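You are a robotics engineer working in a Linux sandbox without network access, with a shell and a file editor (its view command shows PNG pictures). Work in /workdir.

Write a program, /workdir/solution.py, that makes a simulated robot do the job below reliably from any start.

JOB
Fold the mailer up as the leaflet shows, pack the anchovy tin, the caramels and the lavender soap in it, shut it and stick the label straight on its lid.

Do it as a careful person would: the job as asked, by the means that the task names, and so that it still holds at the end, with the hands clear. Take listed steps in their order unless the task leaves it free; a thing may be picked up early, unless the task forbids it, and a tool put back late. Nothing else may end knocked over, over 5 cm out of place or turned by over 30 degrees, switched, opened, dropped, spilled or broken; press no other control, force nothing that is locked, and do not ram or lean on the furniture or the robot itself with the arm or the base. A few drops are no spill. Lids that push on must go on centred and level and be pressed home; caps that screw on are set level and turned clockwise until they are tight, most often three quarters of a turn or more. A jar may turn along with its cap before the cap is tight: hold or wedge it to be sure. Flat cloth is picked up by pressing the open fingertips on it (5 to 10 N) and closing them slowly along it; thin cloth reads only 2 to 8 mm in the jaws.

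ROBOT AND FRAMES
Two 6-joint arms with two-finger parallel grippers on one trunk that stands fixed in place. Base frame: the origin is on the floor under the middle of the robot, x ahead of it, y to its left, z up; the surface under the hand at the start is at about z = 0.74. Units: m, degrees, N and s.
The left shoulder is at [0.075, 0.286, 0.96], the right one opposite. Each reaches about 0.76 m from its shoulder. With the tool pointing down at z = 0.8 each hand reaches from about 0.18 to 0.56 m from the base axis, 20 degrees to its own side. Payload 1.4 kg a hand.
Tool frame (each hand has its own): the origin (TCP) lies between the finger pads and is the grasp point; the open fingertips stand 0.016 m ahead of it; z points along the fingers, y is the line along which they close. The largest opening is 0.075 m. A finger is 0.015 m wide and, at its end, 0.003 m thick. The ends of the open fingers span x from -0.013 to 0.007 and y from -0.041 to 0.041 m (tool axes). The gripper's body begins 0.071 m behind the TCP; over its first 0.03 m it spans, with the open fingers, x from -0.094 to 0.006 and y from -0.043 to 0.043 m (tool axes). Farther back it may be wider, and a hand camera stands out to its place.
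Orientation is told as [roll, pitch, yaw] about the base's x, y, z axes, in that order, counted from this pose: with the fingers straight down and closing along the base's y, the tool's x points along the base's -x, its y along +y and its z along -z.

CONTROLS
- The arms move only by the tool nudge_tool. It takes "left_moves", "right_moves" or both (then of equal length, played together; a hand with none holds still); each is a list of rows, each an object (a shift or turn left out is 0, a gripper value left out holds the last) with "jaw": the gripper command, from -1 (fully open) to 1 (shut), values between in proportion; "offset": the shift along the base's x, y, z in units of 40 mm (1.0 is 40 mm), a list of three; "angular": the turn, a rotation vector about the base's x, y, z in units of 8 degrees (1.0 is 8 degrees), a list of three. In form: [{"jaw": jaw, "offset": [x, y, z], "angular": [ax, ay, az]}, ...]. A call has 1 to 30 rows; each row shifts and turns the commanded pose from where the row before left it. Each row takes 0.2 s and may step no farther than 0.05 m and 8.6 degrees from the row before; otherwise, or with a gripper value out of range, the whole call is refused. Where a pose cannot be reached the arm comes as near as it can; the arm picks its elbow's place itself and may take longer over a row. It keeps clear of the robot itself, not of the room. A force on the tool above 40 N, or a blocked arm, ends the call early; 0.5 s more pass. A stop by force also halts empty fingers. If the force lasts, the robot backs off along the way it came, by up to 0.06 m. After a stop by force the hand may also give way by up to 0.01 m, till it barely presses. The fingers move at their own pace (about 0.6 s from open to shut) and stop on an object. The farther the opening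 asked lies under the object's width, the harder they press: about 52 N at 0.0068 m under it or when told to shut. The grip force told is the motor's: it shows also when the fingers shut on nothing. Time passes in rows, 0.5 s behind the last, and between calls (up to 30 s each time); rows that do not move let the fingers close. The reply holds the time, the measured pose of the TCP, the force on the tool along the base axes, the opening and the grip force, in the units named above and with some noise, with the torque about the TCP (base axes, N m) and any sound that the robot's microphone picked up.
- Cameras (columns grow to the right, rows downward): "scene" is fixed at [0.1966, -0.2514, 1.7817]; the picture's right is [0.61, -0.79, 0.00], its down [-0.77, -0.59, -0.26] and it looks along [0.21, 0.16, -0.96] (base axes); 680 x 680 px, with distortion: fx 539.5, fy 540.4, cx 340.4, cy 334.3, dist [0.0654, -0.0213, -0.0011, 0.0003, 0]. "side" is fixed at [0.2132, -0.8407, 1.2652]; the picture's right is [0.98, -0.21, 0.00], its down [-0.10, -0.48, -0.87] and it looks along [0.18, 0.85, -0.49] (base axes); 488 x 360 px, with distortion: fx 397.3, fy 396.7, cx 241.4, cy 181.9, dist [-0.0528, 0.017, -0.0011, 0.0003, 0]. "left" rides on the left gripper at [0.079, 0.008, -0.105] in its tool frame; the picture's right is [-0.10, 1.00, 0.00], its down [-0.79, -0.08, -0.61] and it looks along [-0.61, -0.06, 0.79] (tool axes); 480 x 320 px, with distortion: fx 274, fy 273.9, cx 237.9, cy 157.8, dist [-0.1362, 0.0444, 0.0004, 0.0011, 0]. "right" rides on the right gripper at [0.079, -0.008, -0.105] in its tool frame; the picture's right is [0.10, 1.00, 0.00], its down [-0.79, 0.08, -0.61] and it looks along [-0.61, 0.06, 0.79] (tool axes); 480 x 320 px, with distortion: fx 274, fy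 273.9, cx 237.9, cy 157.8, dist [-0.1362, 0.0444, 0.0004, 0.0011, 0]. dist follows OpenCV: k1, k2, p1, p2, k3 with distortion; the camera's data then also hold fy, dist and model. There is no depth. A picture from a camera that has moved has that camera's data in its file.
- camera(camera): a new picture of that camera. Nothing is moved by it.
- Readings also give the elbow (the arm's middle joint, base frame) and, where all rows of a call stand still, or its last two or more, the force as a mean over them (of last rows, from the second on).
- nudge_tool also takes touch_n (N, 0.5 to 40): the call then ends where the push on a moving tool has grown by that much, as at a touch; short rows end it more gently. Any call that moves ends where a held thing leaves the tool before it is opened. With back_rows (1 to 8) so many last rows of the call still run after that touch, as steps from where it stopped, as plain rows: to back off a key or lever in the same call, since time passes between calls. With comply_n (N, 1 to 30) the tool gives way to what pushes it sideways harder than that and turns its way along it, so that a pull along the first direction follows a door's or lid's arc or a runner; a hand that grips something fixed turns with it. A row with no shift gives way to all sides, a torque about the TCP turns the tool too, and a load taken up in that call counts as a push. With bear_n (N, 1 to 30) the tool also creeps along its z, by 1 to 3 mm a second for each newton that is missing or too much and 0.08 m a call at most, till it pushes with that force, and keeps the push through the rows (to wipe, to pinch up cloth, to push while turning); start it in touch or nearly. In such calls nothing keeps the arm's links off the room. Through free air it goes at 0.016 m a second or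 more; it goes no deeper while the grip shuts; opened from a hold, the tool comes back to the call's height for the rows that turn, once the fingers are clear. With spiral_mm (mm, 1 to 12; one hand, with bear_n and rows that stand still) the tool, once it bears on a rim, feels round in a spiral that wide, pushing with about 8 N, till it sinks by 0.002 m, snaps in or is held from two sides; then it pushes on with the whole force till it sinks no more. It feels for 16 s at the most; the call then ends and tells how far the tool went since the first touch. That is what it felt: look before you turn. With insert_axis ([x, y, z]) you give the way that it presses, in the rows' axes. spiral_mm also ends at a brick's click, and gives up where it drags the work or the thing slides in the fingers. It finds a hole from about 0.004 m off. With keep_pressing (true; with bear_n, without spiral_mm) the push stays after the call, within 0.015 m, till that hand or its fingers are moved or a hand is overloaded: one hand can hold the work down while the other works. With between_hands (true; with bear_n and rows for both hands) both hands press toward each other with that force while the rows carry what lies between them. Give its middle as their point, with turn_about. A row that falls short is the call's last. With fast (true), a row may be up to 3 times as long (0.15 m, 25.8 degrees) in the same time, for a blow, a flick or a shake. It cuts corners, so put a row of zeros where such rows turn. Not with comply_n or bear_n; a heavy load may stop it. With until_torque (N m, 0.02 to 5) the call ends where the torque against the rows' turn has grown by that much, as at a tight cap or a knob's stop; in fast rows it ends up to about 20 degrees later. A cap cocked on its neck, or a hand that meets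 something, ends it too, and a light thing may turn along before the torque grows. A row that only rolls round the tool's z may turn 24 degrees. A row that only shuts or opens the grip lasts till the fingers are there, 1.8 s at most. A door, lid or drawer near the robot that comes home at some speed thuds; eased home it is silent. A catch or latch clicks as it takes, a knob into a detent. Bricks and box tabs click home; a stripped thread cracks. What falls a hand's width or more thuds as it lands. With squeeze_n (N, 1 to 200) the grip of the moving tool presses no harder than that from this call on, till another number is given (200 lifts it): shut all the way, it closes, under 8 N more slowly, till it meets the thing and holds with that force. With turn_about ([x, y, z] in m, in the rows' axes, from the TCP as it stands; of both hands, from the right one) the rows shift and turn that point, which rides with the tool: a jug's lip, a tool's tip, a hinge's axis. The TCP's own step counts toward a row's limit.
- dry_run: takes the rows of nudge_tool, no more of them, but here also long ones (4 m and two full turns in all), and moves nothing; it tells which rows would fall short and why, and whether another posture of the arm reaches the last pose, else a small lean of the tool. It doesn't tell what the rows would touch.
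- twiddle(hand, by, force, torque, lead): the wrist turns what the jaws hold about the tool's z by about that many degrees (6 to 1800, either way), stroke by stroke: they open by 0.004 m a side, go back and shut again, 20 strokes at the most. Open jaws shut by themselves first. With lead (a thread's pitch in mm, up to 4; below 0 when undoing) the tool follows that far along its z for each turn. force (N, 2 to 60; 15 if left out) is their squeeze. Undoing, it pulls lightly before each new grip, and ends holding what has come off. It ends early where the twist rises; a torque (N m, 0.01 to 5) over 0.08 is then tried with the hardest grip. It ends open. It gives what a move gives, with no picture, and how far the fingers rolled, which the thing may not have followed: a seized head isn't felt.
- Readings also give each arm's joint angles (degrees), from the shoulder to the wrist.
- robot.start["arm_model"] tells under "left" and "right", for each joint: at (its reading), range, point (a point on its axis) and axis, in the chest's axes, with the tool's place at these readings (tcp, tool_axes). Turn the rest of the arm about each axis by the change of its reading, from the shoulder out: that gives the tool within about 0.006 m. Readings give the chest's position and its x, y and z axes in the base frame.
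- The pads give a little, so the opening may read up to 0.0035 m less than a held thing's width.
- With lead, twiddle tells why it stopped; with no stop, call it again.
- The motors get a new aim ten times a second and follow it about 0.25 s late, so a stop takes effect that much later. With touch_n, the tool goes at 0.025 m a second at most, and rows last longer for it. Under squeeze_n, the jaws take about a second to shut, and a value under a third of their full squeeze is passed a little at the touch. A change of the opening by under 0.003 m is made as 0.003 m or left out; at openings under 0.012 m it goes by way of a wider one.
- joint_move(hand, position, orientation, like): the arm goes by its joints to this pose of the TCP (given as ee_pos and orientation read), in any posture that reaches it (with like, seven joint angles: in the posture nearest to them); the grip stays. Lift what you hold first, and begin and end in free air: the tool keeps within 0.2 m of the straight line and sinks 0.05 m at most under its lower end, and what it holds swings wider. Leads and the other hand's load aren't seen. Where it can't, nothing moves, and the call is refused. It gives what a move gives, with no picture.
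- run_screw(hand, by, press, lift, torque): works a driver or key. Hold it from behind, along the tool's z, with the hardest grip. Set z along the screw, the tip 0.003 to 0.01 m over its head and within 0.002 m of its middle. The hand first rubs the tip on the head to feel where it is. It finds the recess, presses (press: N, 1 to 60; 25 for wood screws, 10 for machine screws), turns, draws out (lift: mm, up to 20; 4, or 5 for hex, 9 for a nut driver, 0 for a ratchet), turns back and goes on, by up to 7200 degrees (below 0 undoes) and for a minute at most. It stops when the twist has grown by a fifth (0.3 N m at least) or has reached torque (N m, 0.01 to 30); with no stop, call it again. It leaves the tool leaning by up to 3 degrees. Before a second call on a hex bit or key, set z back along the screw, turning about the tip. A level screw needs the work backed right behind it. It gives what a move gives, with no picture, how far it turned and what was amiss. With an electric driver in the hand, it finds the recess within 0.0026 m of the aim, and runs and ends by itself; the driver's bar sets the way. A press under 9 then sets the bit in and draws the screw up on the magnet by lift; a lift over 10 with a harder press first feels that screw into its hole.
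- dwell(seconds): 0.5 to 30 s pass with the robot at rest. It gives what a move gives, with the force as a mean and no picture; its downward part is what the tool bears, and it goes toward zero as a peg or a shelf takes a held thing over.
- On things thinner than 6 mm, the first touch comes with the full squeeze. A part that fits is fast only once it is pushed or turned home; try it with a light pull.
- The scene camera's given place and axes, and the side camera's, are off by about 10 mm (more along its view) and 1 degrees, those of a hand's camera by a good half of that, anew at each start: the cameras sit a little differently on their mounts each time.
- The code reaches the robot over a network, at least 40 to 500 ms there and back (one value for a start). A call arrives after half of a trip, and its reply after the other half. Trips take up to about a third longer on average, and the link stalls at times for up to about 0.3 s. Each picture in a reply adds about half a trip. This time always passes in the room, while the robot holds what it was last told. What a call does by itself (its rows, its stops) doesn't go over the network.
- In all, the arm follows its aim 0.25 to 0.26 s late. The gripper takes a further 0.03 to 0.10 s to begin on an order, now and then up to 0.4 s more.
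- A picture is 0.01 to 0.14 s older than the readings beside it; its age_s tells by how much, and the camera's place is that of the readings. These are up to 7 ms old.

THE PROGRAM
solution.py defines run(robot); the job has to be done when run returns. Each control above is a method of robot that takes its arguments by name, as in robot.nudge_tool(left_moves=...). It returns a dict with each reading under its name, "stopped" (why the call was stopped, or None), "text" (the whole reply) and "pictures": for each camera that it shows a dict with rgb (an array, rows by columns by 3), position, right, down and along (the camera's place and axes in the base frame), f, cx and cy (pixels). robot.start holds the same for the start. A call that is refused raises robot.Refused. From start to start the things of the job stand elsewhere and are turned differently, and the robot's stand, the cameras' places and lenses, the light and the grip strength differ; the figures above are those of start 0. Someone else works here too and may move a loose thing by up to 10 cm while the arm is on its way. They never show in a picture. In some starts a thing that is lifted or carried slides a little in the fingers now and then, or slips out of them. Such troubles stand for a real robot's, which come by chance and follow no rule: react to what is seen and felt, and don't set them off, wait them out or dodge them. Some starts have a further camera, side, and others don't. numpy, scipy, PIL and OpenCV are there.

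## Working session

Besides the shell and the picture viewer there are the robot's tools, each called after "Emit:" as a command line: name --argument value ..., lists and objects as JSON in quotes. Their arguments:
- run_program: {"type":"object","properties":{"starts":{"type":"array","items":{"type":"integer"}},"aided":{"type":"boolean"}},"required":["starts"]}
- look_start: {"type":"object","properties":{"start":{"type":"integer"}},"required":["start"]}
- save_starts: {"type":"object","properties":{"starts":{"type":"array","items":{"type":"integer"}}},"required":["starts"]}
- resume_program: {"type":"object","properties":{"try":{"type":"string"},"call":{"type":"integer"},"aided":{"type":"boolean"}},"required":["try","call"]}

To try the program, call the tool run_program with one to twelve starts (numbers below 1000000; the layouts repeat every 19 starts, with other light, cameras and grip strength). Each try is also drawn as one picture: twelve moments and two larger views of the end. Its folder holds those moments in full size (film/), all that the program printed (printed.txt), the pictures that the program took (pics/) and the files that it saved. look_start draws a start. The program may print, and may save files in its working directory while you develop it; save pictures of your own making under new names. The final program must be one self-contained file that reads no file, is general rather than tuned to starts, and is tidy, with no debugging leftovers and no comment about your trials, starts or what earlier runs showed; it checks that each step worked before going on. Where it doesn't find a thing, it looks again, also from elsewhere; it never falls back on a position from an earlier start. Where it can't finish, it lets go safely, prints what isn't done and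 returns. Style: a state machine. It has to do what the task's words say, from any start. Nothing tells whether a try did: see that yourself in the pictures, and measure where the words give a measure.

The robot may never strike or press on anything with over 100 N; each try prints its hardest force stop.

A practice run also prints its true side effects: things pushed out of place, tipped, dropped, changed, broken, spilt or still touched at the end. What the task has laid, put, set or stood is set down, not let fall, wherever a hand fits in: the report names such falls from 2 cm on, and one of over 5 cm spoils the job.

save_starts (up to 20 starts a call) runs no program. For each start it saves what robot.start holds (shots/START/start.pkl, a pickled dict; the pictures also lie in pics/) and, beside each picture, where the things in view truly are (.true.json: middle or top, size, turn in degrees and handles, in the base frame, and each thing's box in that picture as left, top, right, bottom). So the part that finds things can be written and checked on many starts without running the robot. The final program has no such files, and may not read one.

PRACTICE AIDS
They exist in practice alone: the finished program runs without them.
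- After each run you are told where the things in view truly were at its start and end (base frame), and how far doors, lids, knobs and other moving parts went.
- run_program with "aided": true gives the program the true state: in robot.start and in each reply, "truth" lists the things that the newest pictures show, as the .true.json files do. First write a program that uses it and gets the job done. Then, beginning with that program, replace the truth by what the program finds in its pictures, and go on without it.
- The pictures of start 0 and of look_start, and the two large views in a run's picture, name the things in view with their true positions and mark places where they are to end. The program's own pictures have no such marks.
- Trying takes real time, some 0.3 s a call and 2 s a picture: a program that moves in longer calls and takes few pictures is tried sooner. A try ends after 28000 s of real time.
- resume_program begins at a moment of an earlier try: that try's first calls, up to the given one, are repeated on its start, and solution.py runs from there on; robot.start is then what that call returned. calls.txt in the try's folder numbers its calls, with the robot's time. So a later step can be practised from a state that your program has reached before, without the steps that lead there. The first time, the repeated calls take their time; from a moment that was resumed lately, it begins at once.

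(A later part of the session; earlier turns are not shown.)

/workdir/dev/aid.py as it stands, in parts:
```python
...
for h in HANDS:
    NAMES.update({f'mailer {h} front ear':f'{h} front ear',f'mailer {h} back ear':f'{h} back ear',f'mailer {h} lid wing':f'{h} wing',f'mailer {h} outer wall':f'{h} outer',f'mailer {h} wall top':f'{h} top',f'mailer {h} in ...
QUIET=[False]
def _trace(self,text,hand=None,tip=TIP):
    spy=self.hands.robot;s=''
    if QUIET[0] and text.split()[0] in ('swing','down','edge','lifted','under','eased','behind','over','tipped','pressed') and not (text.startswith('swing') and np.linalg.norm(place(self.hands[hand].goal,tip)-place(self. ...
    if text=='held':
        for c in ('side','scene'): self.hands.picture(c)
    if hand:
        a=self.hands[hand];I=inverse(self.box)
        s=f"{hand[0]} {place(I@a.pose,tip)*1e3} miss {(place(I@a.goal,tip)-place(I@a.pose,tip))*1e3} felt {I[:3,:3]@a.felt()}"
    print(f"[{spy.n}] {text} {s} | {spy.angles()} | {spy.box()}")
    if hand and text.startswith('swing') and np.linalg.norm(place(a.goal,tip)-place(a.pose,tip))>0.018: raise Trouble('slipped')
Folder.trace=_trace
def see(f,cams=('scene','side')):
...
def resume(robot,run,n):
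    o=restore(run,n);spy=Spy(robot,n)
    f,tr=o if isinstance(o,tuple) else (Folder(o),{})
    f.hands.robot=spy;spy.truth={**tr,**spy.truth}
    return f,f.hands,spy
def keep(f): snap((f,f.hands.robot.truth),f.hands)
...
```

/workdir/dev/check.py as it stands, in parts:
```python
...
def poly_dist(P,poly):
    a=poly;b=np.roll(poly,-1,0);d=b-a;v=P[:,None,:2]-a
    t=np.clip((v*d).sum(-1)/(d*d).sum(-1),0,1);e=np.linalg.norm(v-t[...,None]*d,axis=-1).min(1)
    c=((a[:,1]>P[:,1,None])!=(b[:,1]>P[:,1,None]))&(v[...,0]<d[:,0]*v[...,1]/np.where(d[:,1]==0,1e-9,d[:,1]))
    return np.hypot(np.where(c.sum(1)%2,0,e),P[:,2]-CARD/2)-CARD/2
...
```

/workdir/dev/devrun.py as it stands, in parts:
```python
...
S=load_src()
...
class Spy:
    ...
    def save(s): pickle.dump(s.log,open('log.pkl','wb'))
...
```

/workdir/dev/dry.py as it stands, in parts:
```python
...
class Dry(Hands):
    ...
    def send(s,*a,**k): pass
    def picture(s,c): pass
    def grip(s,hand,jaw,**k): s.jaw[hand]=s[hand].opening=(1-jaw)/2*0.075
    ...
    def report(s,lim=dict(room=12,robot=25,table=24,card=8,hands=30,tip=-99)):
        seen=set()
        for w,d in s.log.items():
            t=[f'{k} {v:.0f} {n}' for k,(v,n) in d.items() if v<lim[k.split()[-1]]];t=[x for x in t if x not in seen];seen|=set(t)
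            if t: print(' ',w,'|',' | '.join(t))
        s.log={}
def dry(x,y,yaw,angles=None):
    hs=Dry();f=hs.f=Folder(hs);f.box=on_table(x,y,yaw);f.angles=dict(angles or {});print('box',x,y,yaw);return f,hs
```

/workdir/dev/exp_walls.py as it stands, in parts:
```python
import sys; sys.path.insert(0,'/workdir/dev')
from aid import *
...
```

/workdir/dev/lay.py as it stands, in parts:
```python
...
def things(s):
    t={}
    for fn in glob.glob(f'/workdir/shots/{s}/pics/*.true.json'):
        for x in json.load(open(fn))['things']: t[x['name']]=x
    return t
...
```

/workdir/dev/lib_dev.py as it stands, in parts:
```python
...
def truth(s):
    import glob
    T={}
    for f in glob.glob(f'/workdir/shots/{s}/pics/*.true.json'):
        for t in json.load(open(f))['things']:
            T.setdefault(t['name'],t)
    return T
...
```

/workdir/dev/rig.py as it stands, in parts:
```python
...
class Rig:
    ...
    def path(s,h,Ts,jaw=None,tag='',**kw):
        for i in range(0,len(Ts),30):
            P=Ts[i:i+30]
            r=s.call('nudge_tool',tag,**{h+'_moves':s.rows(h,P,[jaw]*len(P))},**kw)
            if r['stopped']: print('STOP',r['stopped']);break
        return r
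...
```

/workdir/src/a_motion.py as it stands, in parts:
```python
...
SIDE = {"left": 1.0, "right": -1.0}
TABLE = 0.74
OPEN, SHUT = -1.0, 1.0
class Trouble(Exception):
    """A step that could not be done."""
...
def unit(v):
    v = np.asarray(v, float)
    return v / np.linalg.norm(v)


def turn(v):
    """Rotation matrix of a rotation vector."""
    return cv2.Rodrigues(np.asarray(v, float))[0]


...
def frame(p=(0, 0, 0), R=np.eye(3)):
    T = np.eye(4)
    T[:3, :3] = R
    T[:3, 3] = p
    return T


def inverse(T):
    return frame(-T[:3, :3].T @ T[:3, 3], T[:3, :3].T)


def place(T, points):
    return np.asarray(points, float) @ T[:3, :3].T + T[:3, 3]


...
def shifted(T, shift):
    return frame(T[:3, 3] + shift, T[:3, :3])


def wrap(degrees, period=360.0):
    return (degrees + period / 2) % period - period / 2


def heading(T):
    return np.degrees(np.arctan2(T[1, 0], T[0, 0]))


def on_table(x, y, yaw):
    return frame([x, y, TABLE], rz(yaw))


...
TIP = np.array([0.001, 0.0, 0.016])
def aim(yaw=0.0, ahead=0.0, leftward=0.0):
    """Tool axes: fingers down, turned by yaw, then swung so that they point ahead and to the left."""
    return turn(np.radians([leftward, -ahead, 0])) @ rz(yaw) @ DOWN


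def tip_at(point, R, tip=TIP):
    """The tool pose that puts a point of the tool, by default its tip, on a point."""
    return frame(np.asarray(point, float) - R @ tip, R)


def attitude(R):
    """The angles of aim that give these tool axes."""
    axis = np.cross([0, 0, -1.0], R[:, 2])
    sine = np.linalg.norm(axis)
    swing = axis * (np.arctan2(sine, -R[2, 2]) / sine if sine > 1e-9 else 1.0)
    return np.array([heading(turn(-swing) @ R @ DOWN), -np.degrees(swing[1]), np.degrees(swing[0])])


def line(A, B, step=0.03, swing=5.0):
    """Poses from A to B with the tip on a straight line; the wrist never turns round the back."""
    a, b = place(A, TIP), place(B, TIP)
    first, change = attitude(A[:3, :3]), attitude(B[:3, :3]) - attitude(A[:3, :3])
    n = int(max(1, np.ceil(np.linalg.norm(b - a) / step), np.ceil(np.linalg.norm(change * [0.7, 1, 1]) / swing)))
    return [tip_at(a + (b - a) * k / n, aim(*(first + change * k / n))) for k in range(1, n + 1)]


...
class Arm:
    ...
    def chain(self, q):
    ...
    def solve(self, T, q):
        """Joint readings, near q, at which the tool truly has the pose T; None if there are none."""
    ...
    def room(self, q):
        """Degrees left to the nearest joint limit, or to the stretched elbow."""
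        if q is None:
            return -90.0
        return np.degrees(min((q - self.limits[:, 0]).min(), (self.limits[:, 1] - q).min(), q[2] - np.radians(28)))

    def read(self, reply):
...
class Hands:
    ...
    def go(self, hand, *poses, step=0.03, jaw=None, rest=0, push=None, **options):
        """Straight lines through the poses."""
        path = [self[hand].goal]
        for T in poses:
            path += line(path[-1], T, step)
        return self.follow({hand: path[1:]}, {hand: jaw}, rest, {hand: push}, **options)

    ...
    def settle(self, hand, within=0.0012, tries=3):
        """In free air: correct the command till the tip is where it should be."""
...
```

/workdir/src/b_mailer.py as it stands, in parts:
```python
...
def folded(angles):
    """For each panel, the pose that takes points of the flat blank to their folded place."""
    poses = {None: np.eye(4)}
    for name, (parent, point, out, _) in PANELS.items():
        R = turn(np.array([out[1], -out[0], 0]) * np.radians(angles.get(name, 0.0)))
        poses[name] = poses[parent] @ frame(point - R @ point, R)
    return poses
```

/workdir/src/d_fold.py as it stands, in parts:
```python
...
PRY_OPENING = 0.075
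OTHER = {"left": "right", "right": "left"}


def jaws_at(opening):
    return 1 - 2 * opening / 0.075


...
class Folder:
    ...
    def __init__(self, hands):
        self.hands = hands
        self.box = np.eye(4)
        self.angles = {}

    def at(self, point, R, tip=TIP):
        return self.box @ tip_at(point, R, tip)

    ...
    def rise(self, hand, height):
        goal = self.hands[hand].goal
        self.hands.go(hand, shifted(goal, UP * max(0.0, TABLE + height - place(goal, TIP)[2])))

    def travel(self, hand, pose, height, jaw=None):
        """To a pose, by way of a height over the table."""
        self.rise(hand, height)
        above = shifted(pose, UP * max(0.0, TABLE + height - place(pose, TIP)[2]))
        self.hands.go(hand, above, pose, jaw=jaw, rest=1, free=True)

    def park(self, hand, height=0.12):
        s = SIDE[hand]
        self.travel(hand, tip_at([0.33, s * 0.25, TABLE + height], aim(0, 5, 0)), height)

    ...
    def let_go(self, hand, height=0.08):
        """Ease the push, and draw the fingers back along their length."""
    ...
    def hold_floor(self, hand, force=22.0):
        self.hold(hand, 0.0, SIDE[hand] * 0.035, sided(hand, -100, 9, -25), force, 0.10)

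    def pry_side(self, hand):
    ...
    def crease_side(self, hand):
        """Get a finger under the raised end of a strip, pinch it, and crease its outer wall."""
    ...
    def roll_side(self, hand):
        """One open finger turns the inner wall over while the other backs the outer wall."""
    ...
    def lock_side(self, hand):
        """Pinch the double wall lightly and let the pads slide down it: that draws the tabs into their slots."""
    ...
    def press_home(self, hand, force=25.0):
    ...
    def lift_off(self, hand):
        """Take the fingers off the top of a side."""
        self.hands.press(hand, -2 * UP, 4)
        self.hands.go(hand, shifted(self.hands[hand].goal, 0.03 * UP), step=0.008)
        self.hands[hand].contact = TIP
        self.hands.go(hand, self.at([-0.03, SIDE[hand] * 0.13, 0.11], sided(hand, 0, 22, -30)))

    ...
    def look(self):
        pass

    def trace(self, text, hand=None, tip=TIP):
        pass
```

View /workdir/pics/m.png

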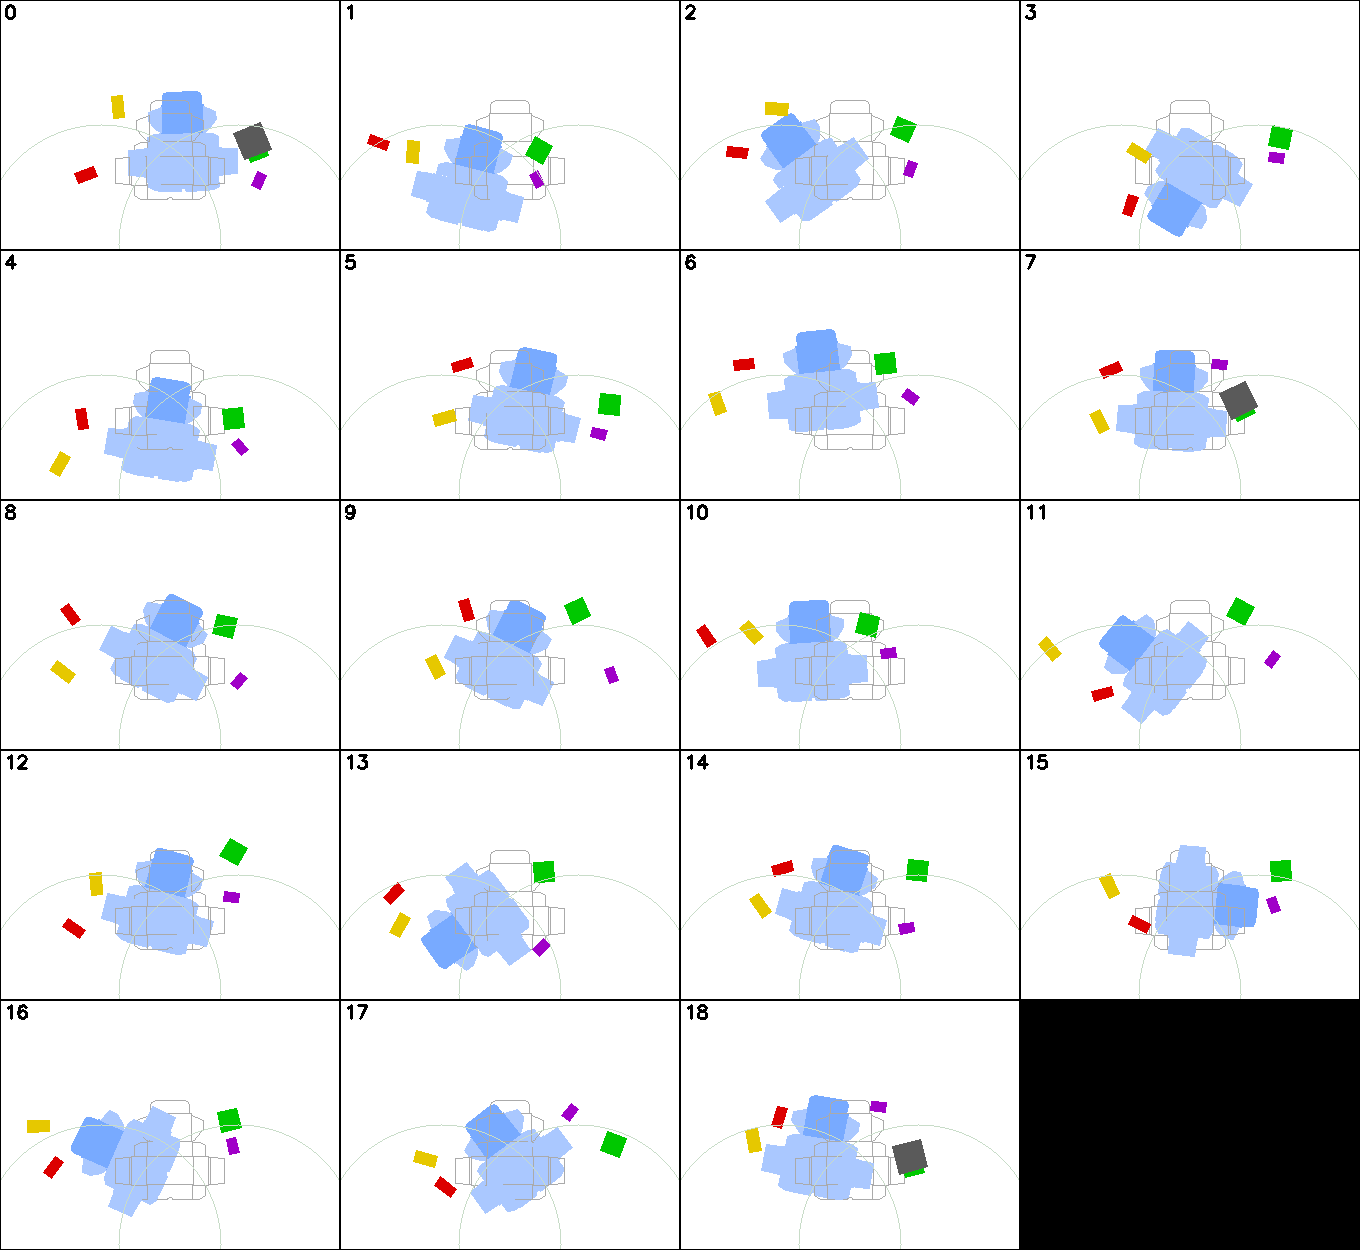

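```bash
cd /workdir; cat > src/e_pack.py <<'E'


# ---------------------------------------------------------------- the goods

GOODS = {
    "anchovy tin": {"size": (0.092, 0.048, 0.018), "hand": "left", "bed": (0.005, 0.045)},
    "caramels": {"size": (0.085, 0.042, 0.018), "hand": "left", "bed": (0.005, -0.011)},
    "lavender soap": {"size": (0.062, 0.040, 0.018), "hand": "right", "bed": (0.005, -0.056)},
}


def grasp(name):
    """The tool's pose in the frame of a thing, and the width between the pads."""
    length, width, _ = GOODS[name]["size"]
    if length < 0.065:
        return tip_at([0, 0, 0.007], aim(90, 0, 22)), length
    return tip_at([-0.003, 0, 0.006], aim(0, 29, 0)), width


class Packer(Folder):
    """The moves that carry the goods."""

    def pick(self, name, pose):
        hand = GOODS[name]["hand"]
        arm, (hold, width) = self.hands[hand], grasp(name)
        options = [pose @ frame(R=rz(flip)) @ hold for flip in (0, 180)]
        tool = max(options, key=lambda T: arm.room(arm.solve(T, arm.middle)))
        self.travel(hand, shifted(tool, 0.03 * UP), 0.09, OPEN)
        self.hands.go(hand, tool, step=0.008, rest=1, free=True)
        self.hands.settle(hand)
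        self.hands.grip(hand, SHUT, squeeze_n=14)
        self.trace(f"gripped {arm.opening} {self.hands.reply[hand + '_grip_force']}", hand)
        self.rise(hand, 0.09)

    def put(self, name, pose):
        hand = GOODS[name]["hand"]
        arm, (hold, width) = self.hands[hand], grasp(name)
        tool = pose @ hold
        self.travel(hand, shifted(tool, 0.008 * UP), 0.09)
        self.hands.settle(hand)
        self.hands.go(hand, tool, step=0.003, push=-2 * UP, rest=1)
        self.trace(f"set {arm.opening}", hand)
        self.hands.grip(hand, jaws_at(min(0.075, width + 0.006)), squeeze_n=200)
        self.hands.go(hand, shifted(tool, 0.02 * UP), step=0.007)
        self.rise(hand, 0.09)

    def pack(self, name, pose):
        self.pick(name, pose)
        self.put(name, self.box @ frame([*GOODS[name]["bed"], CARD]))
E
cat >> dev/aid.py <<'E'
def thing(f,name):
    t=f.hands.robot.truth[name];return on_table(*t['centre'][:2],t['yaw'])
def tell(f):
    for n in GOODS:
        t=f.hands.robot.truth[n];print('  ',n,place(inverse(f.box),t['centre'])*1e3,'yaw %.0f'%wrap(t['yaw']-heading(f.box),180),'tilt',t['tilt'],'' if n in f.hands.robot.fresh else '?')
E
sed -i 's/    f.hands.robot=spy;spy.truth/    f.__class__=TOP();f.hands.robot=spy;spy.truth/' dev/aid.py
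cat >> dev/devrun.py <<'E'
def TOP():
    c=S.Folder
    while c.__subclasses__(): c=c.__subclasses__()[0]
    return c
E
sed -i 's/f=hs.f=Folder(hs)/f=hs.f=TOP()(hs)/; s/    def picture(s,c): pass/    def picture(s,c): pass\n    def settle(s,*a,**k): pass/' dev/dry.py
cat > solution.py <<'E'
import sys; sys.path.insert(0,'/workdir/dev')
from aid import *
def run(robot):
    QUIET[0]=True
    f,hs,spy=resume(robot,49,406)
    try:
        f.pick('anchovy tin',thing(f,'anchovy tin'));f.put('anchovy tin',on_table(0.36,0.45,10));tell(f)
        h='left'
        f.hold_floor('right');f.pry_side(h);f.look()
        f.crease_side(h);f.let_go('right',0.1);f.look();keep(f)
        f.press_home('right');keep(f)
        f.roll_side(h)
        f.lock_side(h);f.look();keep(f)
        f.press_home(h);f.lift_off(h);f.lift_off('right');f.park('left');f.park('right');f.look();keep(f)
    except Trouble as e: print('TROUBLE',e)
    finally: spy.save()
E
cd dev; cat > t6.py <<'E'
from dry import *
A={'front':88,'back':88,**{f'{h} {e}':90 for h in HANDS for e in('front ear','back ear','outer','top','inner')}}
for pose in ((0.381,-0.012,-6),(0.378,0,4)):
    f,hs=dry(*pose,A)
    f.pack('anchovy tin',on_table(.393,.273,-74));f.pack('caramels',on_table(.61,.179,107));f.park('left');f.pack('lavender soap',on_table(.326,-.37,77));hs.report()
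E
python t6.py 2>&1 | tail -20
```

```text
box 0.381 -0.012 -6
  pack:48/pick | l room -90  | l card -17 rail/tuck | r robot 15 cam
  pack:49/put | l card -27 l5/tuck | r card -22 j5/tuck
box 0.378 0 4
  pack:48/pick | l room -90  | l card -28 l5/tuck | r robot 15 cam
  pack:49/put | l card -32 wrist/tuck | r card -29 j5/tuck
```

Emit:
resume_program --try "runs/049_start5" --call 406 --aided true

```text
start 5: the program ran to its end; ended at 785 s after 36 calls; force stops 0; side effects: gp box is still touched; gp box left inner is still touched; picture: runs/050_start5/film.png
truly, at the start (base frame, m): mailer middle [0.387, -0.059, 0.741], turned -102.0 degrees; anchovy tin middle [0.393, 0.273, 0.749], turned -74.0 degrees; mailer inside top [0.391, -0.06, 0.743], turned -102.0 degrees; caramels middle [0.613, 0.199, 0.749], turned 107.0 degrees; lavender soap middle [0.326, -0.37, 0.749], turned 77.0 degrees; label middle [0.448, -0.416, 0.815], turned -95.0 degrees; mailer left front ear middle [0.326, 0.078, 0.741], turned to -0.0 degrees (shut 90.0, open 0.0); mailer front wall middle [0.299, -0.04, 0.741], turned to 0.0 degrees (shut 90.0, open 0.0); mailer left outer wall middle [0.415, 0.068, 0.741], turned to -0.0 degrees (shut 90.0, open 0.0); mailer right front ear middle [0.274, -0.159, 0.741], turned to -0.0 degrees (shut 90.0, open 0.0); mailer left wall top middle [0.422, 0.102, 0.741], turned to 0.0 degrees (shut 90.0, open 0.0); mailer right outer wall middle [0.359, -0.186, 0.741], turned to -0.0 degrees (shut 90.0, open 0.0); mailer right wall top middle [0.352, -0.22, 0.741], turned to 0.0 degrees (shut 90.0, open 0.0); mailer left inner wall middle [0.429, 0.135, 0.741], turned to 0.0 degrees (shut 90.0, open 0.0); mailer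 right inner wall middle [0.345, -0.254, 0.741], turned to 0.0 degrees (shut 90.0, open 0.0); mailer right back ear middle [0.448, -0.197, 0.741], turned to 0.0 degrees (shut 90.0, open 0.0)
truly, at the end (base frame, m): mailer middle [0.379, -0.011, 0.741], turned -97.0 degrees; anchovy tin middle [0.358, 0.451, 0.749], turned 11.0 degrees; mailer inside top [0.383, -0.012, 0.743], turned -97.0 degrees; caramels middle [0.61, 0.179, 0.749], turned 107.0 degrees; lavender soap middle [0.326, -0.37, 0.749], turned 77.0 degrees; label middle [0.448, -0.416, 0.815], turned -95.0 degrees; mailer left inner wall middle [0.402, 0.17, 0.771], turned to 39.3 degrees (shut 90.0, open 0.0); mailer right inner wall middle [0.368, -0.102, 0.775], turned to 99.2 degrees (shut 90.0, open 0.0); mailer right outer wall middle [0.367, -0.109, 0.773], turned to 89.6 degrees (shut 90.0, open 0.0); mailer left wall top middle [0.4, 0.152, 0.743], turned to 21.5 degrees (shut 90.0, open 0.0); mailer front wall middle [0.32, -0.004, 0.773], turned to 87.8 degrees (shut 90.0, open 0.0); mailer left outer wall middle [0.395, 0.118, 0.741], turned to -0.0 degrees (shut 90.0, open 0.0); mailer right wall top middle [0.368, -0.106, 0.805], turned to 80.1 degrees (shut 90.0, open 0.0); mailer left front ear middle [0.358, 0.09, 0.773], turned to 82.5 degrees (shut 90.0, open 0.0); mailer back wall middle [0.439, -0.019, 0.773], turned to 87.7 degrees (shut 90.0, open 0.0); mailer left back ear middle [0.426, 0.083, 0.773], turned to 80.6 degrees (shut 90.0, open 0.0)
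truly, parts that move: mailer left front ear turns from 90 (shut) to 0 (open) degrees: -0 at the start, -0 to 82.7 on the way, 82.5 at the end; mailer front wall turns from 90 (shut) to 0 (open) degrees: 0 at the start, 0 to 87.8 on the way, 87.8 at the end; mailer left outer wall turns from 90 (shut) to 0 (open) degrees: -0 at the start, -0 to 2.6 on the way, -0 at the end; mailer right front ear turns from 90 (shut) to 0 (open) degrees: -0 at the start, -0 to 89.5 on the way, 89.5 at the end; mailer left wall top turns from 90 (shut) to 0 (open) degrees: 0 at the start, 0 to 21.5 on the way, 21.5 at the end; mailer right outer wall turns from 90 (shut) to 0 (open) degrees: -0 at the start, -0 to 89.6 on the way, 89.6 at the end; mailer right wall top turns from 90 (shut) to 0 (open) degrees: 0 at the start, 0 to 80.1 on the way, 80.1 at the end; mailer left inner wall turns from 90 (shut) to 0 (open) degrees: 0 at the start, 0 to 39.3 on the way, 39.3 at the end
[413] gripped 0.0478 13.4 l [-22.5 287.6   5.5] miss [ 0.6 -1.2  0.5] felt [ 0.4 -0.4 -0.8] | BW=87 FW=88 LBE=81? LFE=82? RBE=89? RFE=90 RIW=99 ROW=90 RWT=80 | 379 -11 741 y-7 t0
[419] set 0.0478 l [-80.6 451.8   6.5] miss [ 2.7  2.5 -0.5] felt [ 1.   0.5 -4.1] | BW=87 FW=88 LBE=81? LFE=82 RBE=89? RFE=90 RIW=99 ROW=90 RWT=80 | 379 -11 741 y-7 t0
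   anchovy tin [-77.1 456.    9. ] yaw 18 tilt 0 
   caramels [206.1 216.7   9. ] yaw -66 tilt 0 
   lavender soap [  -8.9 -362.8    9. ] yaw 84 tilt 0 
[442] swing 32 force 0.0 l [-12.3 189.9  37.4] miss [-1.7 28.1 -2.2] felt [ 0.6 -3.2 -3.2] | BW=88 FW=88 LBE=81? LFE=82 LIW=39 LWT=21 RBE=89? RFE=90 RIW=99 ROW=90 RWT=80 | 379 -11 741 y-7 t0
TROUBLE slipped
```

```bash
cd /workdir; cat > src/c_room.py <<'E'


# ---------------------------------------------------------------- keeping clear

def arm_balls():
    """Balls that cover an arm: link, place, radius and which way the ball goes with the jaws."""
    balls = [(0, x, 0, 0.007, 0.05, 0) for x in (-0.2, -0.165, -0.125, -0.085, -0.045)]
    balls += [(0, -0.25, 0, -0.044, 0.066, 0), (1, -0.036, 0, 0.027, 0.047, 0), (1, 0.07, 0, -0.067, 0.031, 0),
              (1, 0.045, 0, -0.03, 0.035, 0), (1, 0.03, 0, -0.04, 0.03, 0), (1, 0.04, 0, -0.074, 0.033, 0),
              (2, 0, 0, -0.03, 0.03, 0), (3, -0.044, 0, -0.14, 0.031, 0), (3, -0.044, 0, -0.11, 0.031, 0),
              (3, 0.088, 0, -0.115, 0.025, 0), (3, 0.04, 0, -0.125, 0.012, 0)]
    pairs = [(1, 0, 0.012, 0, 0.033, 0), (3, -0.1, 0.034, -0.099, 0.013, 0), (3, -0.085, 0.035, -0.105, 0.016, 0),
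             (3, -0.044, 0.04, -0.1, 0.014, 0)]
    pairs += [(3, x, y, -0.086, 0.015, 0) for x in (-0.08, -0.056, -0.032, -0.009) for y in (0.01, 0.029)]
    for z, thick in ((-0.06, 0.024), (-0.045, 0.017), (-0.03, 0.011), (-0.018, 0.008), (-0.008, 0.006), (0.002, 0.0045), (0.01, 0.0035)):
        r = max(thick / 2, 0.003)
        back = np.interp(z, [-0.058, -0.03, 0.016], [-0.094, -0.047, -0.005]) + 1.3 * r
        count = int((0.007 - back) / max(1.5 * r, 0.008)) + 2
        pairs += [(3, x, thick - r, z, r, 1) for x in np.linspace(0.007 - r, min(back, 0.007 - r), count)]
    return np.array(balls + pairs + [(k, x, -y, z, r, -j) for k, x, y, z, r, j in pairs])


BALLS = arm_balls()
RADII = BALLS[:, 4]


def balls_at(arm, q, opening):
    T, points, axes = arm.chain(q)
    fore = points[3] - points[2]
    fore = turn(axes[3] * 0.24) @ unit(fore - axes[3] * (fore @ axes[3]))
    links = np.array([frame(points[3], np.c_[fore, axes[3], np.cross(fore, axes[3])]),
                      frame(points[3], np.c_[-axes[4], axes[3], np.cross(-axes[4], axes[3])]),
                      frame(points[5], np.c_[-axes[4], np.cross(axes[5], -axes[4]), axes[5]]), T])[BALLS[:, 0].astype(int)]
    local = BALLS[:, 1:4] + np.outer(BALLS[:, 5], [0, opening / 2, 0])
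    return np.einsum("nij,nj->ni", links[:, :3, :3], local) + links[:, :3, 3]


def off_outline(points, outline):
    """How far points lie outside an outline, seen from above."""
    sides = np.roll(outline, -1, 0) - outline
    v = points[:, None, :2] - outline
    along = np.clip((v * sides).sum(-1) / (sides * sides).sum(-1), 0, 1)
    distance = np.sqrt(((v - along[..., None] * sides) ** 2).sum(-1).min(1))
    crossed = ((v[..., 1] < 0) != (v[..., 1] < sides[:, 1])) & (v[..., 0] * abs(sides[:, 1]) < sides[:, 0] * abs(v[..., 1]) * np.sign(v[..., 1] * sides[:, 1]))
    return np.where(crossed.sum(1) % 2, 0.0, distance)


def rectangle(length, width):
    return np.array([(1, 1), (-1, 1), (-1, -1), (1, -1)]) * [length / 2, width / 2]


class Slab:
    """An outline with a thickness, standing on the x-y plane of a pose."""

    def __init__(self, pose, outline, thickness):
        self.pose, self.outline, self.thickness, self.back = pose, np.asarray(outline, float), thickness, inverse(pose)

    def distance(self, points):
        local = place(self.back, points)
        return np.hypot(off_outline(local, self.outline), np.maximum(0, abs(local[:, 2] - self.thickness / 2) - self.thickness / 2))


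def off_robot(balls):
    """Room between balls and the robot's trunk and shoulders."""
    out = np.c_[balls[:, 0] - 0.16, np.maximum(balls[:, 2] - 0.865, 0.79 - balls[:, 2])]
    trunk = np.linalg.norm(np.maximum(out, 0), axis=1) + np.minimum(out.max(1), 0)
    shoulder = np.linalg.norm(np.c_[balls[:, 0] - 0.065, abs(balls[:, 1]) - 0.3, np.maximum(balls[:, 2] - 0.96, 0)], axis=1) - 0.055
    return np.minimum(trunk, shoulder) - RADII


class Router:
    """Finds ways for one arm between slabs, the table, the robot and the other arm."""

    def __init__(self, hands, hand, slabs, opening, load=None):
        self.arm, self.slabs, self.opening, self.load = hands[hand], slabs, opening, load
        other = hands[OTHER[hand]]
        self.other = balls_at(other, other.goal_q, other.opening)

    def room(self, T, q):
        """The least room (m) that is left at a pose, with a degree of a joint counted as 3 mm; and the joints there."""
        q = self.arm.solve(T, q)
        room = (self.arm.room(q) - 2) * 0.003
        if room < 0:
            return room, q
        balls, radii = balls_at(self.arm, q, self.opening), RADII
        between = np.linalg.norm(balls[:, None] - self.other, axis=-1) - radii[:, None] - radii
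        room = min(room, off_robot(balls).min() - 0.008, between.min() - 0.008, (balls[:, 2] - radii).min() - TABLE + 0.02)
        if self.load is not None:
            balls, radii = np.vstack([balls, place(T, self.load)]), np.r_[radii, [0.009] * len(self.load)]
        return min([room] + [(slab.distance(balls) - radii).min() for slab in self.slabs]), q

    def along(self, poses, enough):
        """The least room on straight lines through the poses; the search ends where it is not enough."""
        least, q = 1.0, self.arm.goal_q
        for A, B in zip(poses, poses[1:]):
            for T in line(A, B, 0.025, 9.0):
                room, q = self.room(T, q)
                least = min(least, room)
                if least < enough:
                    return least
        return least

    def route(self, goal, margin=0.02):
        """Poses that lead to the goal."""
        start, s = self.arm.goal, SIDE[self.arm.name]
        last = self.room(goal, self.arm.middle)[0]
        if last < -0.01:
            raise Trouble(f"the {self.arm.name} hand has no room at {np.round(goal[:3, 3], 3)}")
        need = min(margin, self.room(start, self.arm.goal_q)[0] - 0.003, last - 0.003)
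        ends = np.array([np.r_[place(T, TIP), attitude(T[:3, :3])] for T in (start, goal)])
        home = np.array([0.3, s * 0.28, TABLE + 0.13, 0, 12, 0])
        ways = [[], [np.r_[home[:3], ends[1, 3:]]], [np.r_[home[:3], ends[0, 3:]]], [home], list(ends + [0, 0, 0.05, 0, 0, 0])]
        chance = np.random.default_rng(0)
        for k in range(150):
            count = 1 if k < 60 else 2
            middles = [ends[0] + (ends[1] - ends[0]) * (j + chance.uniform(0.1, 0.9)) / count for j in range(count)]
            ways.append([m + [-0.02, s * 0.04, 0.04, 0, 5, 0] + chance.normal(0, [0.05, 0.08, 0.04, 30, 12, 12]) for m in middles])
        best, most = None, -0.005
        for way in ways:
            poses = [tip_at(v[:3], aim(*v[3:])) for v in way] + [goal]
            room = self.along([start] + poses, most)
            if room > most:
                best, most = poses, room
            if most >= need:
                break
        if best is None:
            raise Trouble(f"the {self.arm.name} hand finds no way to {np.round(goal[:3, 3], 3)}")
        return best
E
python - <<'E'
s=open('src/d_fold.py').read()
s=s.replace('''OTHER = {"left": "right", "right": "left"}
''','')
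s=s.replace('''        self.hands.go(hand, above, pose, jaw=jaw, rest=1, free=True)
''','''        self.hands.go(hand, *self.router(hand, jaw).route(above), pose, jaw=jaw, rest=1, free=True)
''')
s=s.replace('''    def travel(self''','''    def slabs(self):
        """All that a hand has to keep clear of."""
        panels = folded(self.angles)
        raised = [name for name in PANELS if abs(panels[name][2, 2] - 1) + abs(panels[name][2, 3]) > 0.003]
        return [Slab(self.box @ panels[name], PANELS[name][3], CARD) for name in raised] + list(self.things.values())

    def router(self, hand, jaw=None):
        opening = self.hands[hand].opening if jaw is None else 0.075 * (1 - jaw) / 2
        return Router(self.hands, hand, self.slabs(), opening, self.loads.get(hand))

    def travel(self''')
s=s.replace('''        self.angles = {}
''','''        self.angles = {}
        self.things = {}
        self.loads = {}
''',1)
open('src/d_fold.py','w').write(s)
s=open('src/a_motion.py').read()
s=s.replace('TABLE = 0.74','OTHER = {"left": "right", "right": "left"}\nTABLE = 0.74')
open('src/a_motion.py','w').write(s)
s=open('src/e_pack.py').read()
s=s.replace('''        self.rise(hand, 0.09)

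    def put''','''        length, width, _ = GOODS[name]["size"]
        self.loads[hand] = place(inverse(hold), np.c_[rectangle(length - 0.012, width - 0.012), [0.009] * 4])
        self.rise(hand, 0.09)

    def put''')
s=s.replace('''        self.hands.go(hand, shifted(tool, 0.02 * UP), step=0.007)
''','''        del self.loads[hand]
        self.hands.go(hand, shifted(tool, 0.02 * UP), step=0.007)
''')
open('src/e_pack.py','w').write(s)
s=open('dev/aid.py').read()
s=s.replace("f.__class__=TOP();","f.__class__=TOP();[f.__dict__.setdefault(k,v) for k,v in TOP()(f.hands).__dict__.items()];")
s=s.replace("    if hand and text.startswith('swing') and np.linalg.norm(place(a.goal,tip)-place(a.pose,tip))>0.018: raise Trouble('slipped')\n","")
open('dev/aid.py','w').write(s)
E
cd dev; python - <<'E'
from check import *
P=np.random.default_rng(0).uniform(-.3,.3,(3000,3));P[:,2]=CARD/2
print(max(abs(off_outline(P,PANELS[n][3])-CARD/2-poly_dist(P,PANELS[n][3])).max() for n in PANELS)*1e3)
E
sed -i "s/f.pack('caramels',on_table(.61,.179,107))/f.pack('caramels',on_table(.53,.2,107))/" t6.py; time python t6.py 2>&1 | tail -20
```

```text
0.0
box 0.381 -0.012 -6
  pack:51/pick | r robot 15 cam
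  pack:52/put | l robot 16 cam | l card 2 finger/left top | r card -22 j5/tuck
box 0.378 0 4
  pack:51/pick | r robot 15 cam
  pack:52/put | l robot 20 cam | l card 2 finger/left top | r card -29 j5/tuck
real	0m5.004s
user	0m5.118s
sys	0m0.043s
```

```bash
cd /workdir; cat > src/e_pack.py <<'E'


# ---------------------------------------------------------------- the goods

GOODS = {
    "anchovy tin": {"size": (0.092, 0.048, 0.018), "hand": "left", "bed": 0.054, "lean": 10},
    "caramels": {"size": (0.085, 0.042, 0.018), "hand": "left", "bed": -0.057, "lean": -10},
    "lavender soap": {"size": (0.062, 0.040, 0.018), "hand": "right", "bed": -0.003, "lean": 0},
}
GRASP = tip_at([-0.003, 0, 0.006], aim(0, 28, 0))  # the tool in the frame of a thing that it holds


class Packer(Folder):
    """The moves that carry the goods."""

    def pick(self, name, pose):
        hand, (length, width, _) = GOODS[name]["hand"], GOODS[name]["size"]
        arm, router = self.hands[hand], self.router(hand, OPEN)
        tool = max((pose @ frame(R=rz(flip)) @ GRASP for flip in (0, 180)), key=lambda T: router.room(T, arm.middle)[0])
        self.travel(hand, shifted(tool, 0.03 * UP), 0.09, OPEN)
        self.hands.go(hand, tool, step=0.008, rest=1, free=True)
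        self.hands.settle(hand)
        self.hands.grip(hand, SHUT, squeeze_n=14)
        self.trace(f"gripped {arm.opening} {self.hands.reply[hand + '_grip_force']}", hand)
        self.loads[hand] = place(inverse(GRASP), np.c_[rectangle(length - 0.012, width - 0.012), [0.009] * 4])
        self.rise(hand, 0.09)

    def put(self, name, pose, lean=0.0):
        """Set a thing down; with a lean, its one long edge comes first."""
        hand, width = GOODS[name]["hand"], GOODS[name]["size"][1]
        arm, tool = self.hands[hand], pose @ frame(UP * width / 2 * np.sin(np.radians(abs(lean))), rx(lean)) @ GRASP
        self.travel(hand, shifted(tool, 0.008 * UP), 0.095)
        self.hands.settle(hand)
        self.hands.go(hand, tool, step=0.003, push=-1.5 * UP, rest=1)
        self.trace(f"set {arm.opening}", hand)
        self.hands.grip(hand, jaws_at(width + 0.005), squeeze_n=200)
        del self.loads[hand]
        self.hands.go(hand, shifted(tool, pose[:3, :3] @ rx(lean) @ (0.025 * UP)), step=0.007)
        self.rise(hand, 0.09)

    def pack(self, name, pose):
        self.pick(name, pose)
        self.put(name, self.box @ frame([0.004, GOODS[name]["bed"], CARD]), GOODS[name]["lean"])
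E
cat > solution.py <<'E'
import sys; sys.path.insert(0,'/workdir/dev')
from aid import *
def run(robot):
    QUIET[0]=False
    f,hs,spy=resume(robot,49,406)
    try:
        f.pick('anchovy tin',thing(f,'anchovy tin'));f.put('anchovy tin',on_table(0.36,0.45,10));keep(f)
        h='left'
        f.hold_floor('right');f.pry_side(h);f.look();QUIET[0]=True
        f.crease_side(h);f.let_go('right',0.1);f.look();keep(f)
        f.press_home('right');keep(f)
        f.roll_side(h)
        f.lock_side(h);f.look();keep(f)
        f.press_home(h);f.lift_off(h);f.lift_off('right');f.park('left');f.park('right');f.look();keep(f)
    except Trouble as e: print('TROUBLE',e)
    finally: spy.save()
E
cd dev; python t6.py
```

```text
box 0.381 -0.012 -6
  pack:43/put | l robot 19 cam | r robot 23 cam
box 0.378 0 4
  pack:43/put | l robot 18 cam
```

Emit:
resume_program --try "runs/049_start5" --call 406 --aided true

```text
start 5: the program ran to its end; ended at 924 s after 113 calls; force stops 0; side effects: gp box left side is still touched; gp box left inner is still touched; picture: runs/051_start5/film.png
truly, at the start (base frame, m): mailer middle [0.387, -0.059, 0.741], turned -102.0 degrees; anchovy tin middle [0.393, 0.273, 0.749], turned -74.0 degrees; mailer inside top [0.391, -0.06, 0.743], turned -102.0 degrees; caramels middle [0.613, 0.199, 0.749], turned 107.0 degrees; lavender soap middle [0.326, -0.37, 0.749], turned 77.0 degrees; label middle [0.448, -0.416, 0.815], turned -95.0 degrees; mailer left front ear middle [0.326, 0.078, 0.741], turned to -0.0 degrees (shut 90.0, open 0.0); mailer front wall middle [0.299, -0.04, 0.741], turned to 0.0 degrees (shut 90.0, open 0.0); mailer left outer wall middle [0.415, 0.068, 0.741], turned to -0.0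 degrees (shut 90.0, open 0.0); mailer right front ear middle [0.274, -0.159, 0.741], turned to -0.0 degrees (shut 90.0, open 0.0); mailer left wall top middle [0.422, 0.102, 0.741], turned to 0.0 degrees (shut 90.0, open 0.0); mailer right outer wall middle [0.359, -0.186, 0.741], turned to -0.0 degrees (shut 90.0, open 0.0); mailer right wall top middle [0.352, -0.22, 0.741], turned to 0.0 degrees (shut 90.0, open 0.0); mailer left inner wall middle [0.429, 0.135, 0.741], turned to 0.0 degrees (shut 90.0, open 0.0); mailer right inner wall middle [0.345, -0.254, 0.741], turned to 0.0 degrees (shut 90.0, open 0.0); mailer right back ear middle [0.448, -0.197, 0.741], turned to 0.0 degrees (shut 90.0, open 0.0)
truly, at the end (base frame, m): mailer middle [0.356, 0.05, 0.875], turned -106.0 degrees; anchovy tin middle [0.357, 0.453, 0.749], turned 11.0 degrees; mailer inside top [0.36, 0.05, 0.876], turned -106.0 degrees; caramels middle [0.61, 0.179, 0.749], turned 107.0 degrees; lavender soap middle [0.326, -0.37, 0.749], turned 77.0 degrees; label middle [0.448, -0.416, 0.815], turned -95.0 degrees; mailer left front ear middle [0.357, 0.155, 0.859], turned to 89.9 degrees (shut 90.0, open 0.0); mailer left inner wall middle [0.388, 0.142, 0.859], turned to 119.7 degrees (shut 90.0, open 0.0); mailer left outer wall middle [0.389, 0.146, 0.853], turned to 90.4 degrees (shut 90.0, open 0.0); mailer left wall top middle [0.398, 0.157, 0.883], turned to 59.9 degrees (shut 90.0, open 0.0); mailer left back ear middle [0.419, 0.131, 0.849], turned to 89.9 degrees (shut 90.0, open 0.0); mailer front wall middle [0.31, 0.085, 0.911], turned to 88.3 degrees (shut 90.0, open 0.0); mailer left lid wing middle [0.475, 0.173, 0.914], turned to 1.3 degrees (shut 90.0, open 0.0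); mailer back wall middle [0.421, 0.043, 0.893], turned to 88.6 degrees (shut 90.0, open 0.0); mailer right outer wall middle [0.343, -0.018, 0.951], turned to 89.5 degrees (shut 90.0, open 0.0); mailer lid middle [0.449, 0.08, 0.968], turned to 0.5 degrees (shut 90.0, open 0.0)
truly, parts that move: mailer left front ear turns from 90 (shut) to 0 (open) degrees: -0 at the start, -0 to 90 on the way, 89.9 at the end; mailer front wall turns from 90 (shut) to 0 (open) degrees: 0 at the start, 0 to 88.3 on the way, 88.3 at the end; mailer left outer wall turns from 90 (shut) to 0 (open) degrees: -0 at the start, -0 to 90.4 on the way, 90.4 at the end; mailer right front ear turns from 90 (shut) to 0 (open) degrees: -0 at the start, -0 to 90 on the way, 89.5 at the end; mailer left wall top turns from 90 (shut) to 0 (open) degrees: 0 at the start, 0 to 60.6 on the way, 59.9 at the end; mailer right outer wall turns from 90 (shut) to 0 (open) degrees: -0 at the start, -0 to 90.4 on the way, 89.5 at the end; mailer right wall top turns from 90 (shut) to 0 (open) degrees: 0 at the start, 0 to 92 on the way, 90.7 at the end; mailer left inner wall turns from 90 (shut) to 0 (open) degrees: 0 at the start, 0 to 136.5 on the way, 119.7 at the end
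-2.7] | BW=88 FW=88 LBE=90 LFE=90 LIW=136 LOW=90 LWT=20 RBE=89? RFE=90 RIW=88 ROW=90 RWT=92 | 380 -12 741 y-7 t0
   [486] STOPPED stopped in row 9 (left hand): the held thing left the tool; the commanded pose is now the measured one
[486] pinched 0.01 l [-8.9 94.3 22.8] miss [0. 0. 0.] felt [0. 0. 0.] | BW=88 FW=88 LBE=90 LFE=90 LIW=122 LOW=90 LWT=56 RBE=89? RFE=90 RIW=88 ROW=90 RWT=92 | 380 -12 742 y-7 t0
[488] slid l [-20.5  99.9   2.9] miss [12.5 -4.9  9.1] felt [  1.1  -0.1 -12.2] | BW=88 FW=88 LBE=90 LFE=90 LIW=119 LOW=90 LWT=60 RBE=89? RFE=90 RIW=88 ROW=90 RWT=91 | 376 -7 741 y-7 t0
[492] pinched 0.0086 l [-13.9  99.6  18.4] miss [ 5.9 -4.6  5.6] felt [ 0.5 -0.6  0.7] | BW=89 FW=87 LBE=90 LFE=90 LIW=121 LOW=90 LWT=59 RBE=89? RFE=90 RIW=89 ROW=90 RWT=91 | 379 -6 748 y-8 t3
   [493] STOPPED stopped in row 4 (left hand): the held thing left the tool; the commanded pose is now the measured one
[494] slid l [-37.4 106.6   3. ] miss [ 29.4 -11.6   9. ] felt [  4.2  -0.9 -19.3] | BW=88 FW=88 LBE=90 LFE=90 LIW=119 LOW=90 LWT=60 RBE=89? RFE=90 RIW=89 ROW=90 RWT=91 | 360 2 741 y-8 t0
   [498] STOPPED stopped in row 4 (left hand): the held thing left the tool; the commanded pose is now the measured one
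[498] pinched 0.0084 l [-11.9  99.6  19.3] miss [0. 0. 0.] felt [0. 0. 0.] | BW=89 FW=87 LBE=90 LFE=90 LIW=121 LOW=90 LWT=59 RBE=89? RFE=90 RIW=89 ROW=90 RWT=91 | 383 -7 750 y-8 t2
[500] slid l [-23.4 102.    4.7] miss [15.4 -7.   7.3] felt [  2.   -0.4 -16.8] | BW=88 FW=88 LBE=90 LFE=90 LIW=119 LOW=90 LWT=60 RBE=89? RFE=90 RIW=89 ROW=90 RWT=91 | 376 -3 741 y-7 t0
[507] see  | BW=83 FW=93 LBE=89 LFE=89 LIW=106 LOW=88 LWT=43 RBE=89? RFE=90 RIW=89 ROW=90 RWT=91 | 376 9 777 y-10 t19
--- snapshot at call 507
[513] home l [ 1.5 91.4 72.4] miss [-1.5  0.6 -5.4] felt [ -0.3  -1.1 -12.6] | BW=88 FW=88 LBE=90 LFE=90 LIW=119 LOW=90 LWT=60 L=3 RBE=89? RFE=90? RIW=89 ROW=90? RWT=91? | 482 42 800 y81 t81
[514] home l [ 1.  92.  70.8] miss [-1.  -0.  -3.8] felt [ -0.5  -1.5 -20.3] | BW=88 FW=88 LBE=90 LFE=90 LIW=119 LOW=90 LWT=60 L=3 RBE=89? RFE=90? RIW=89 ROW=90? RWT=91? | 481 42 801 y81 t81
[515] home l [-1.9 92.9 66.8] miss [ 1.9 -0.9  0.2] felt [ -0.5  -1.9 -27.9] | BW=88 FW=88 LBE=90 LFE=90 LIW=119 LOW=90 LWT=60 L=3 RBE=89? RFE=90? RIW=89 ROW=90? RWT=91? | 481 42 801 y81 t81
   [519] >> right hand out of reach, approached as far as the arm can: row 1 (row 1: joint 6 at its end (1 is at the shoulder); short by 0.007 m and 2.0 degrees)
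TROUBLE an arm fell short of its path
```

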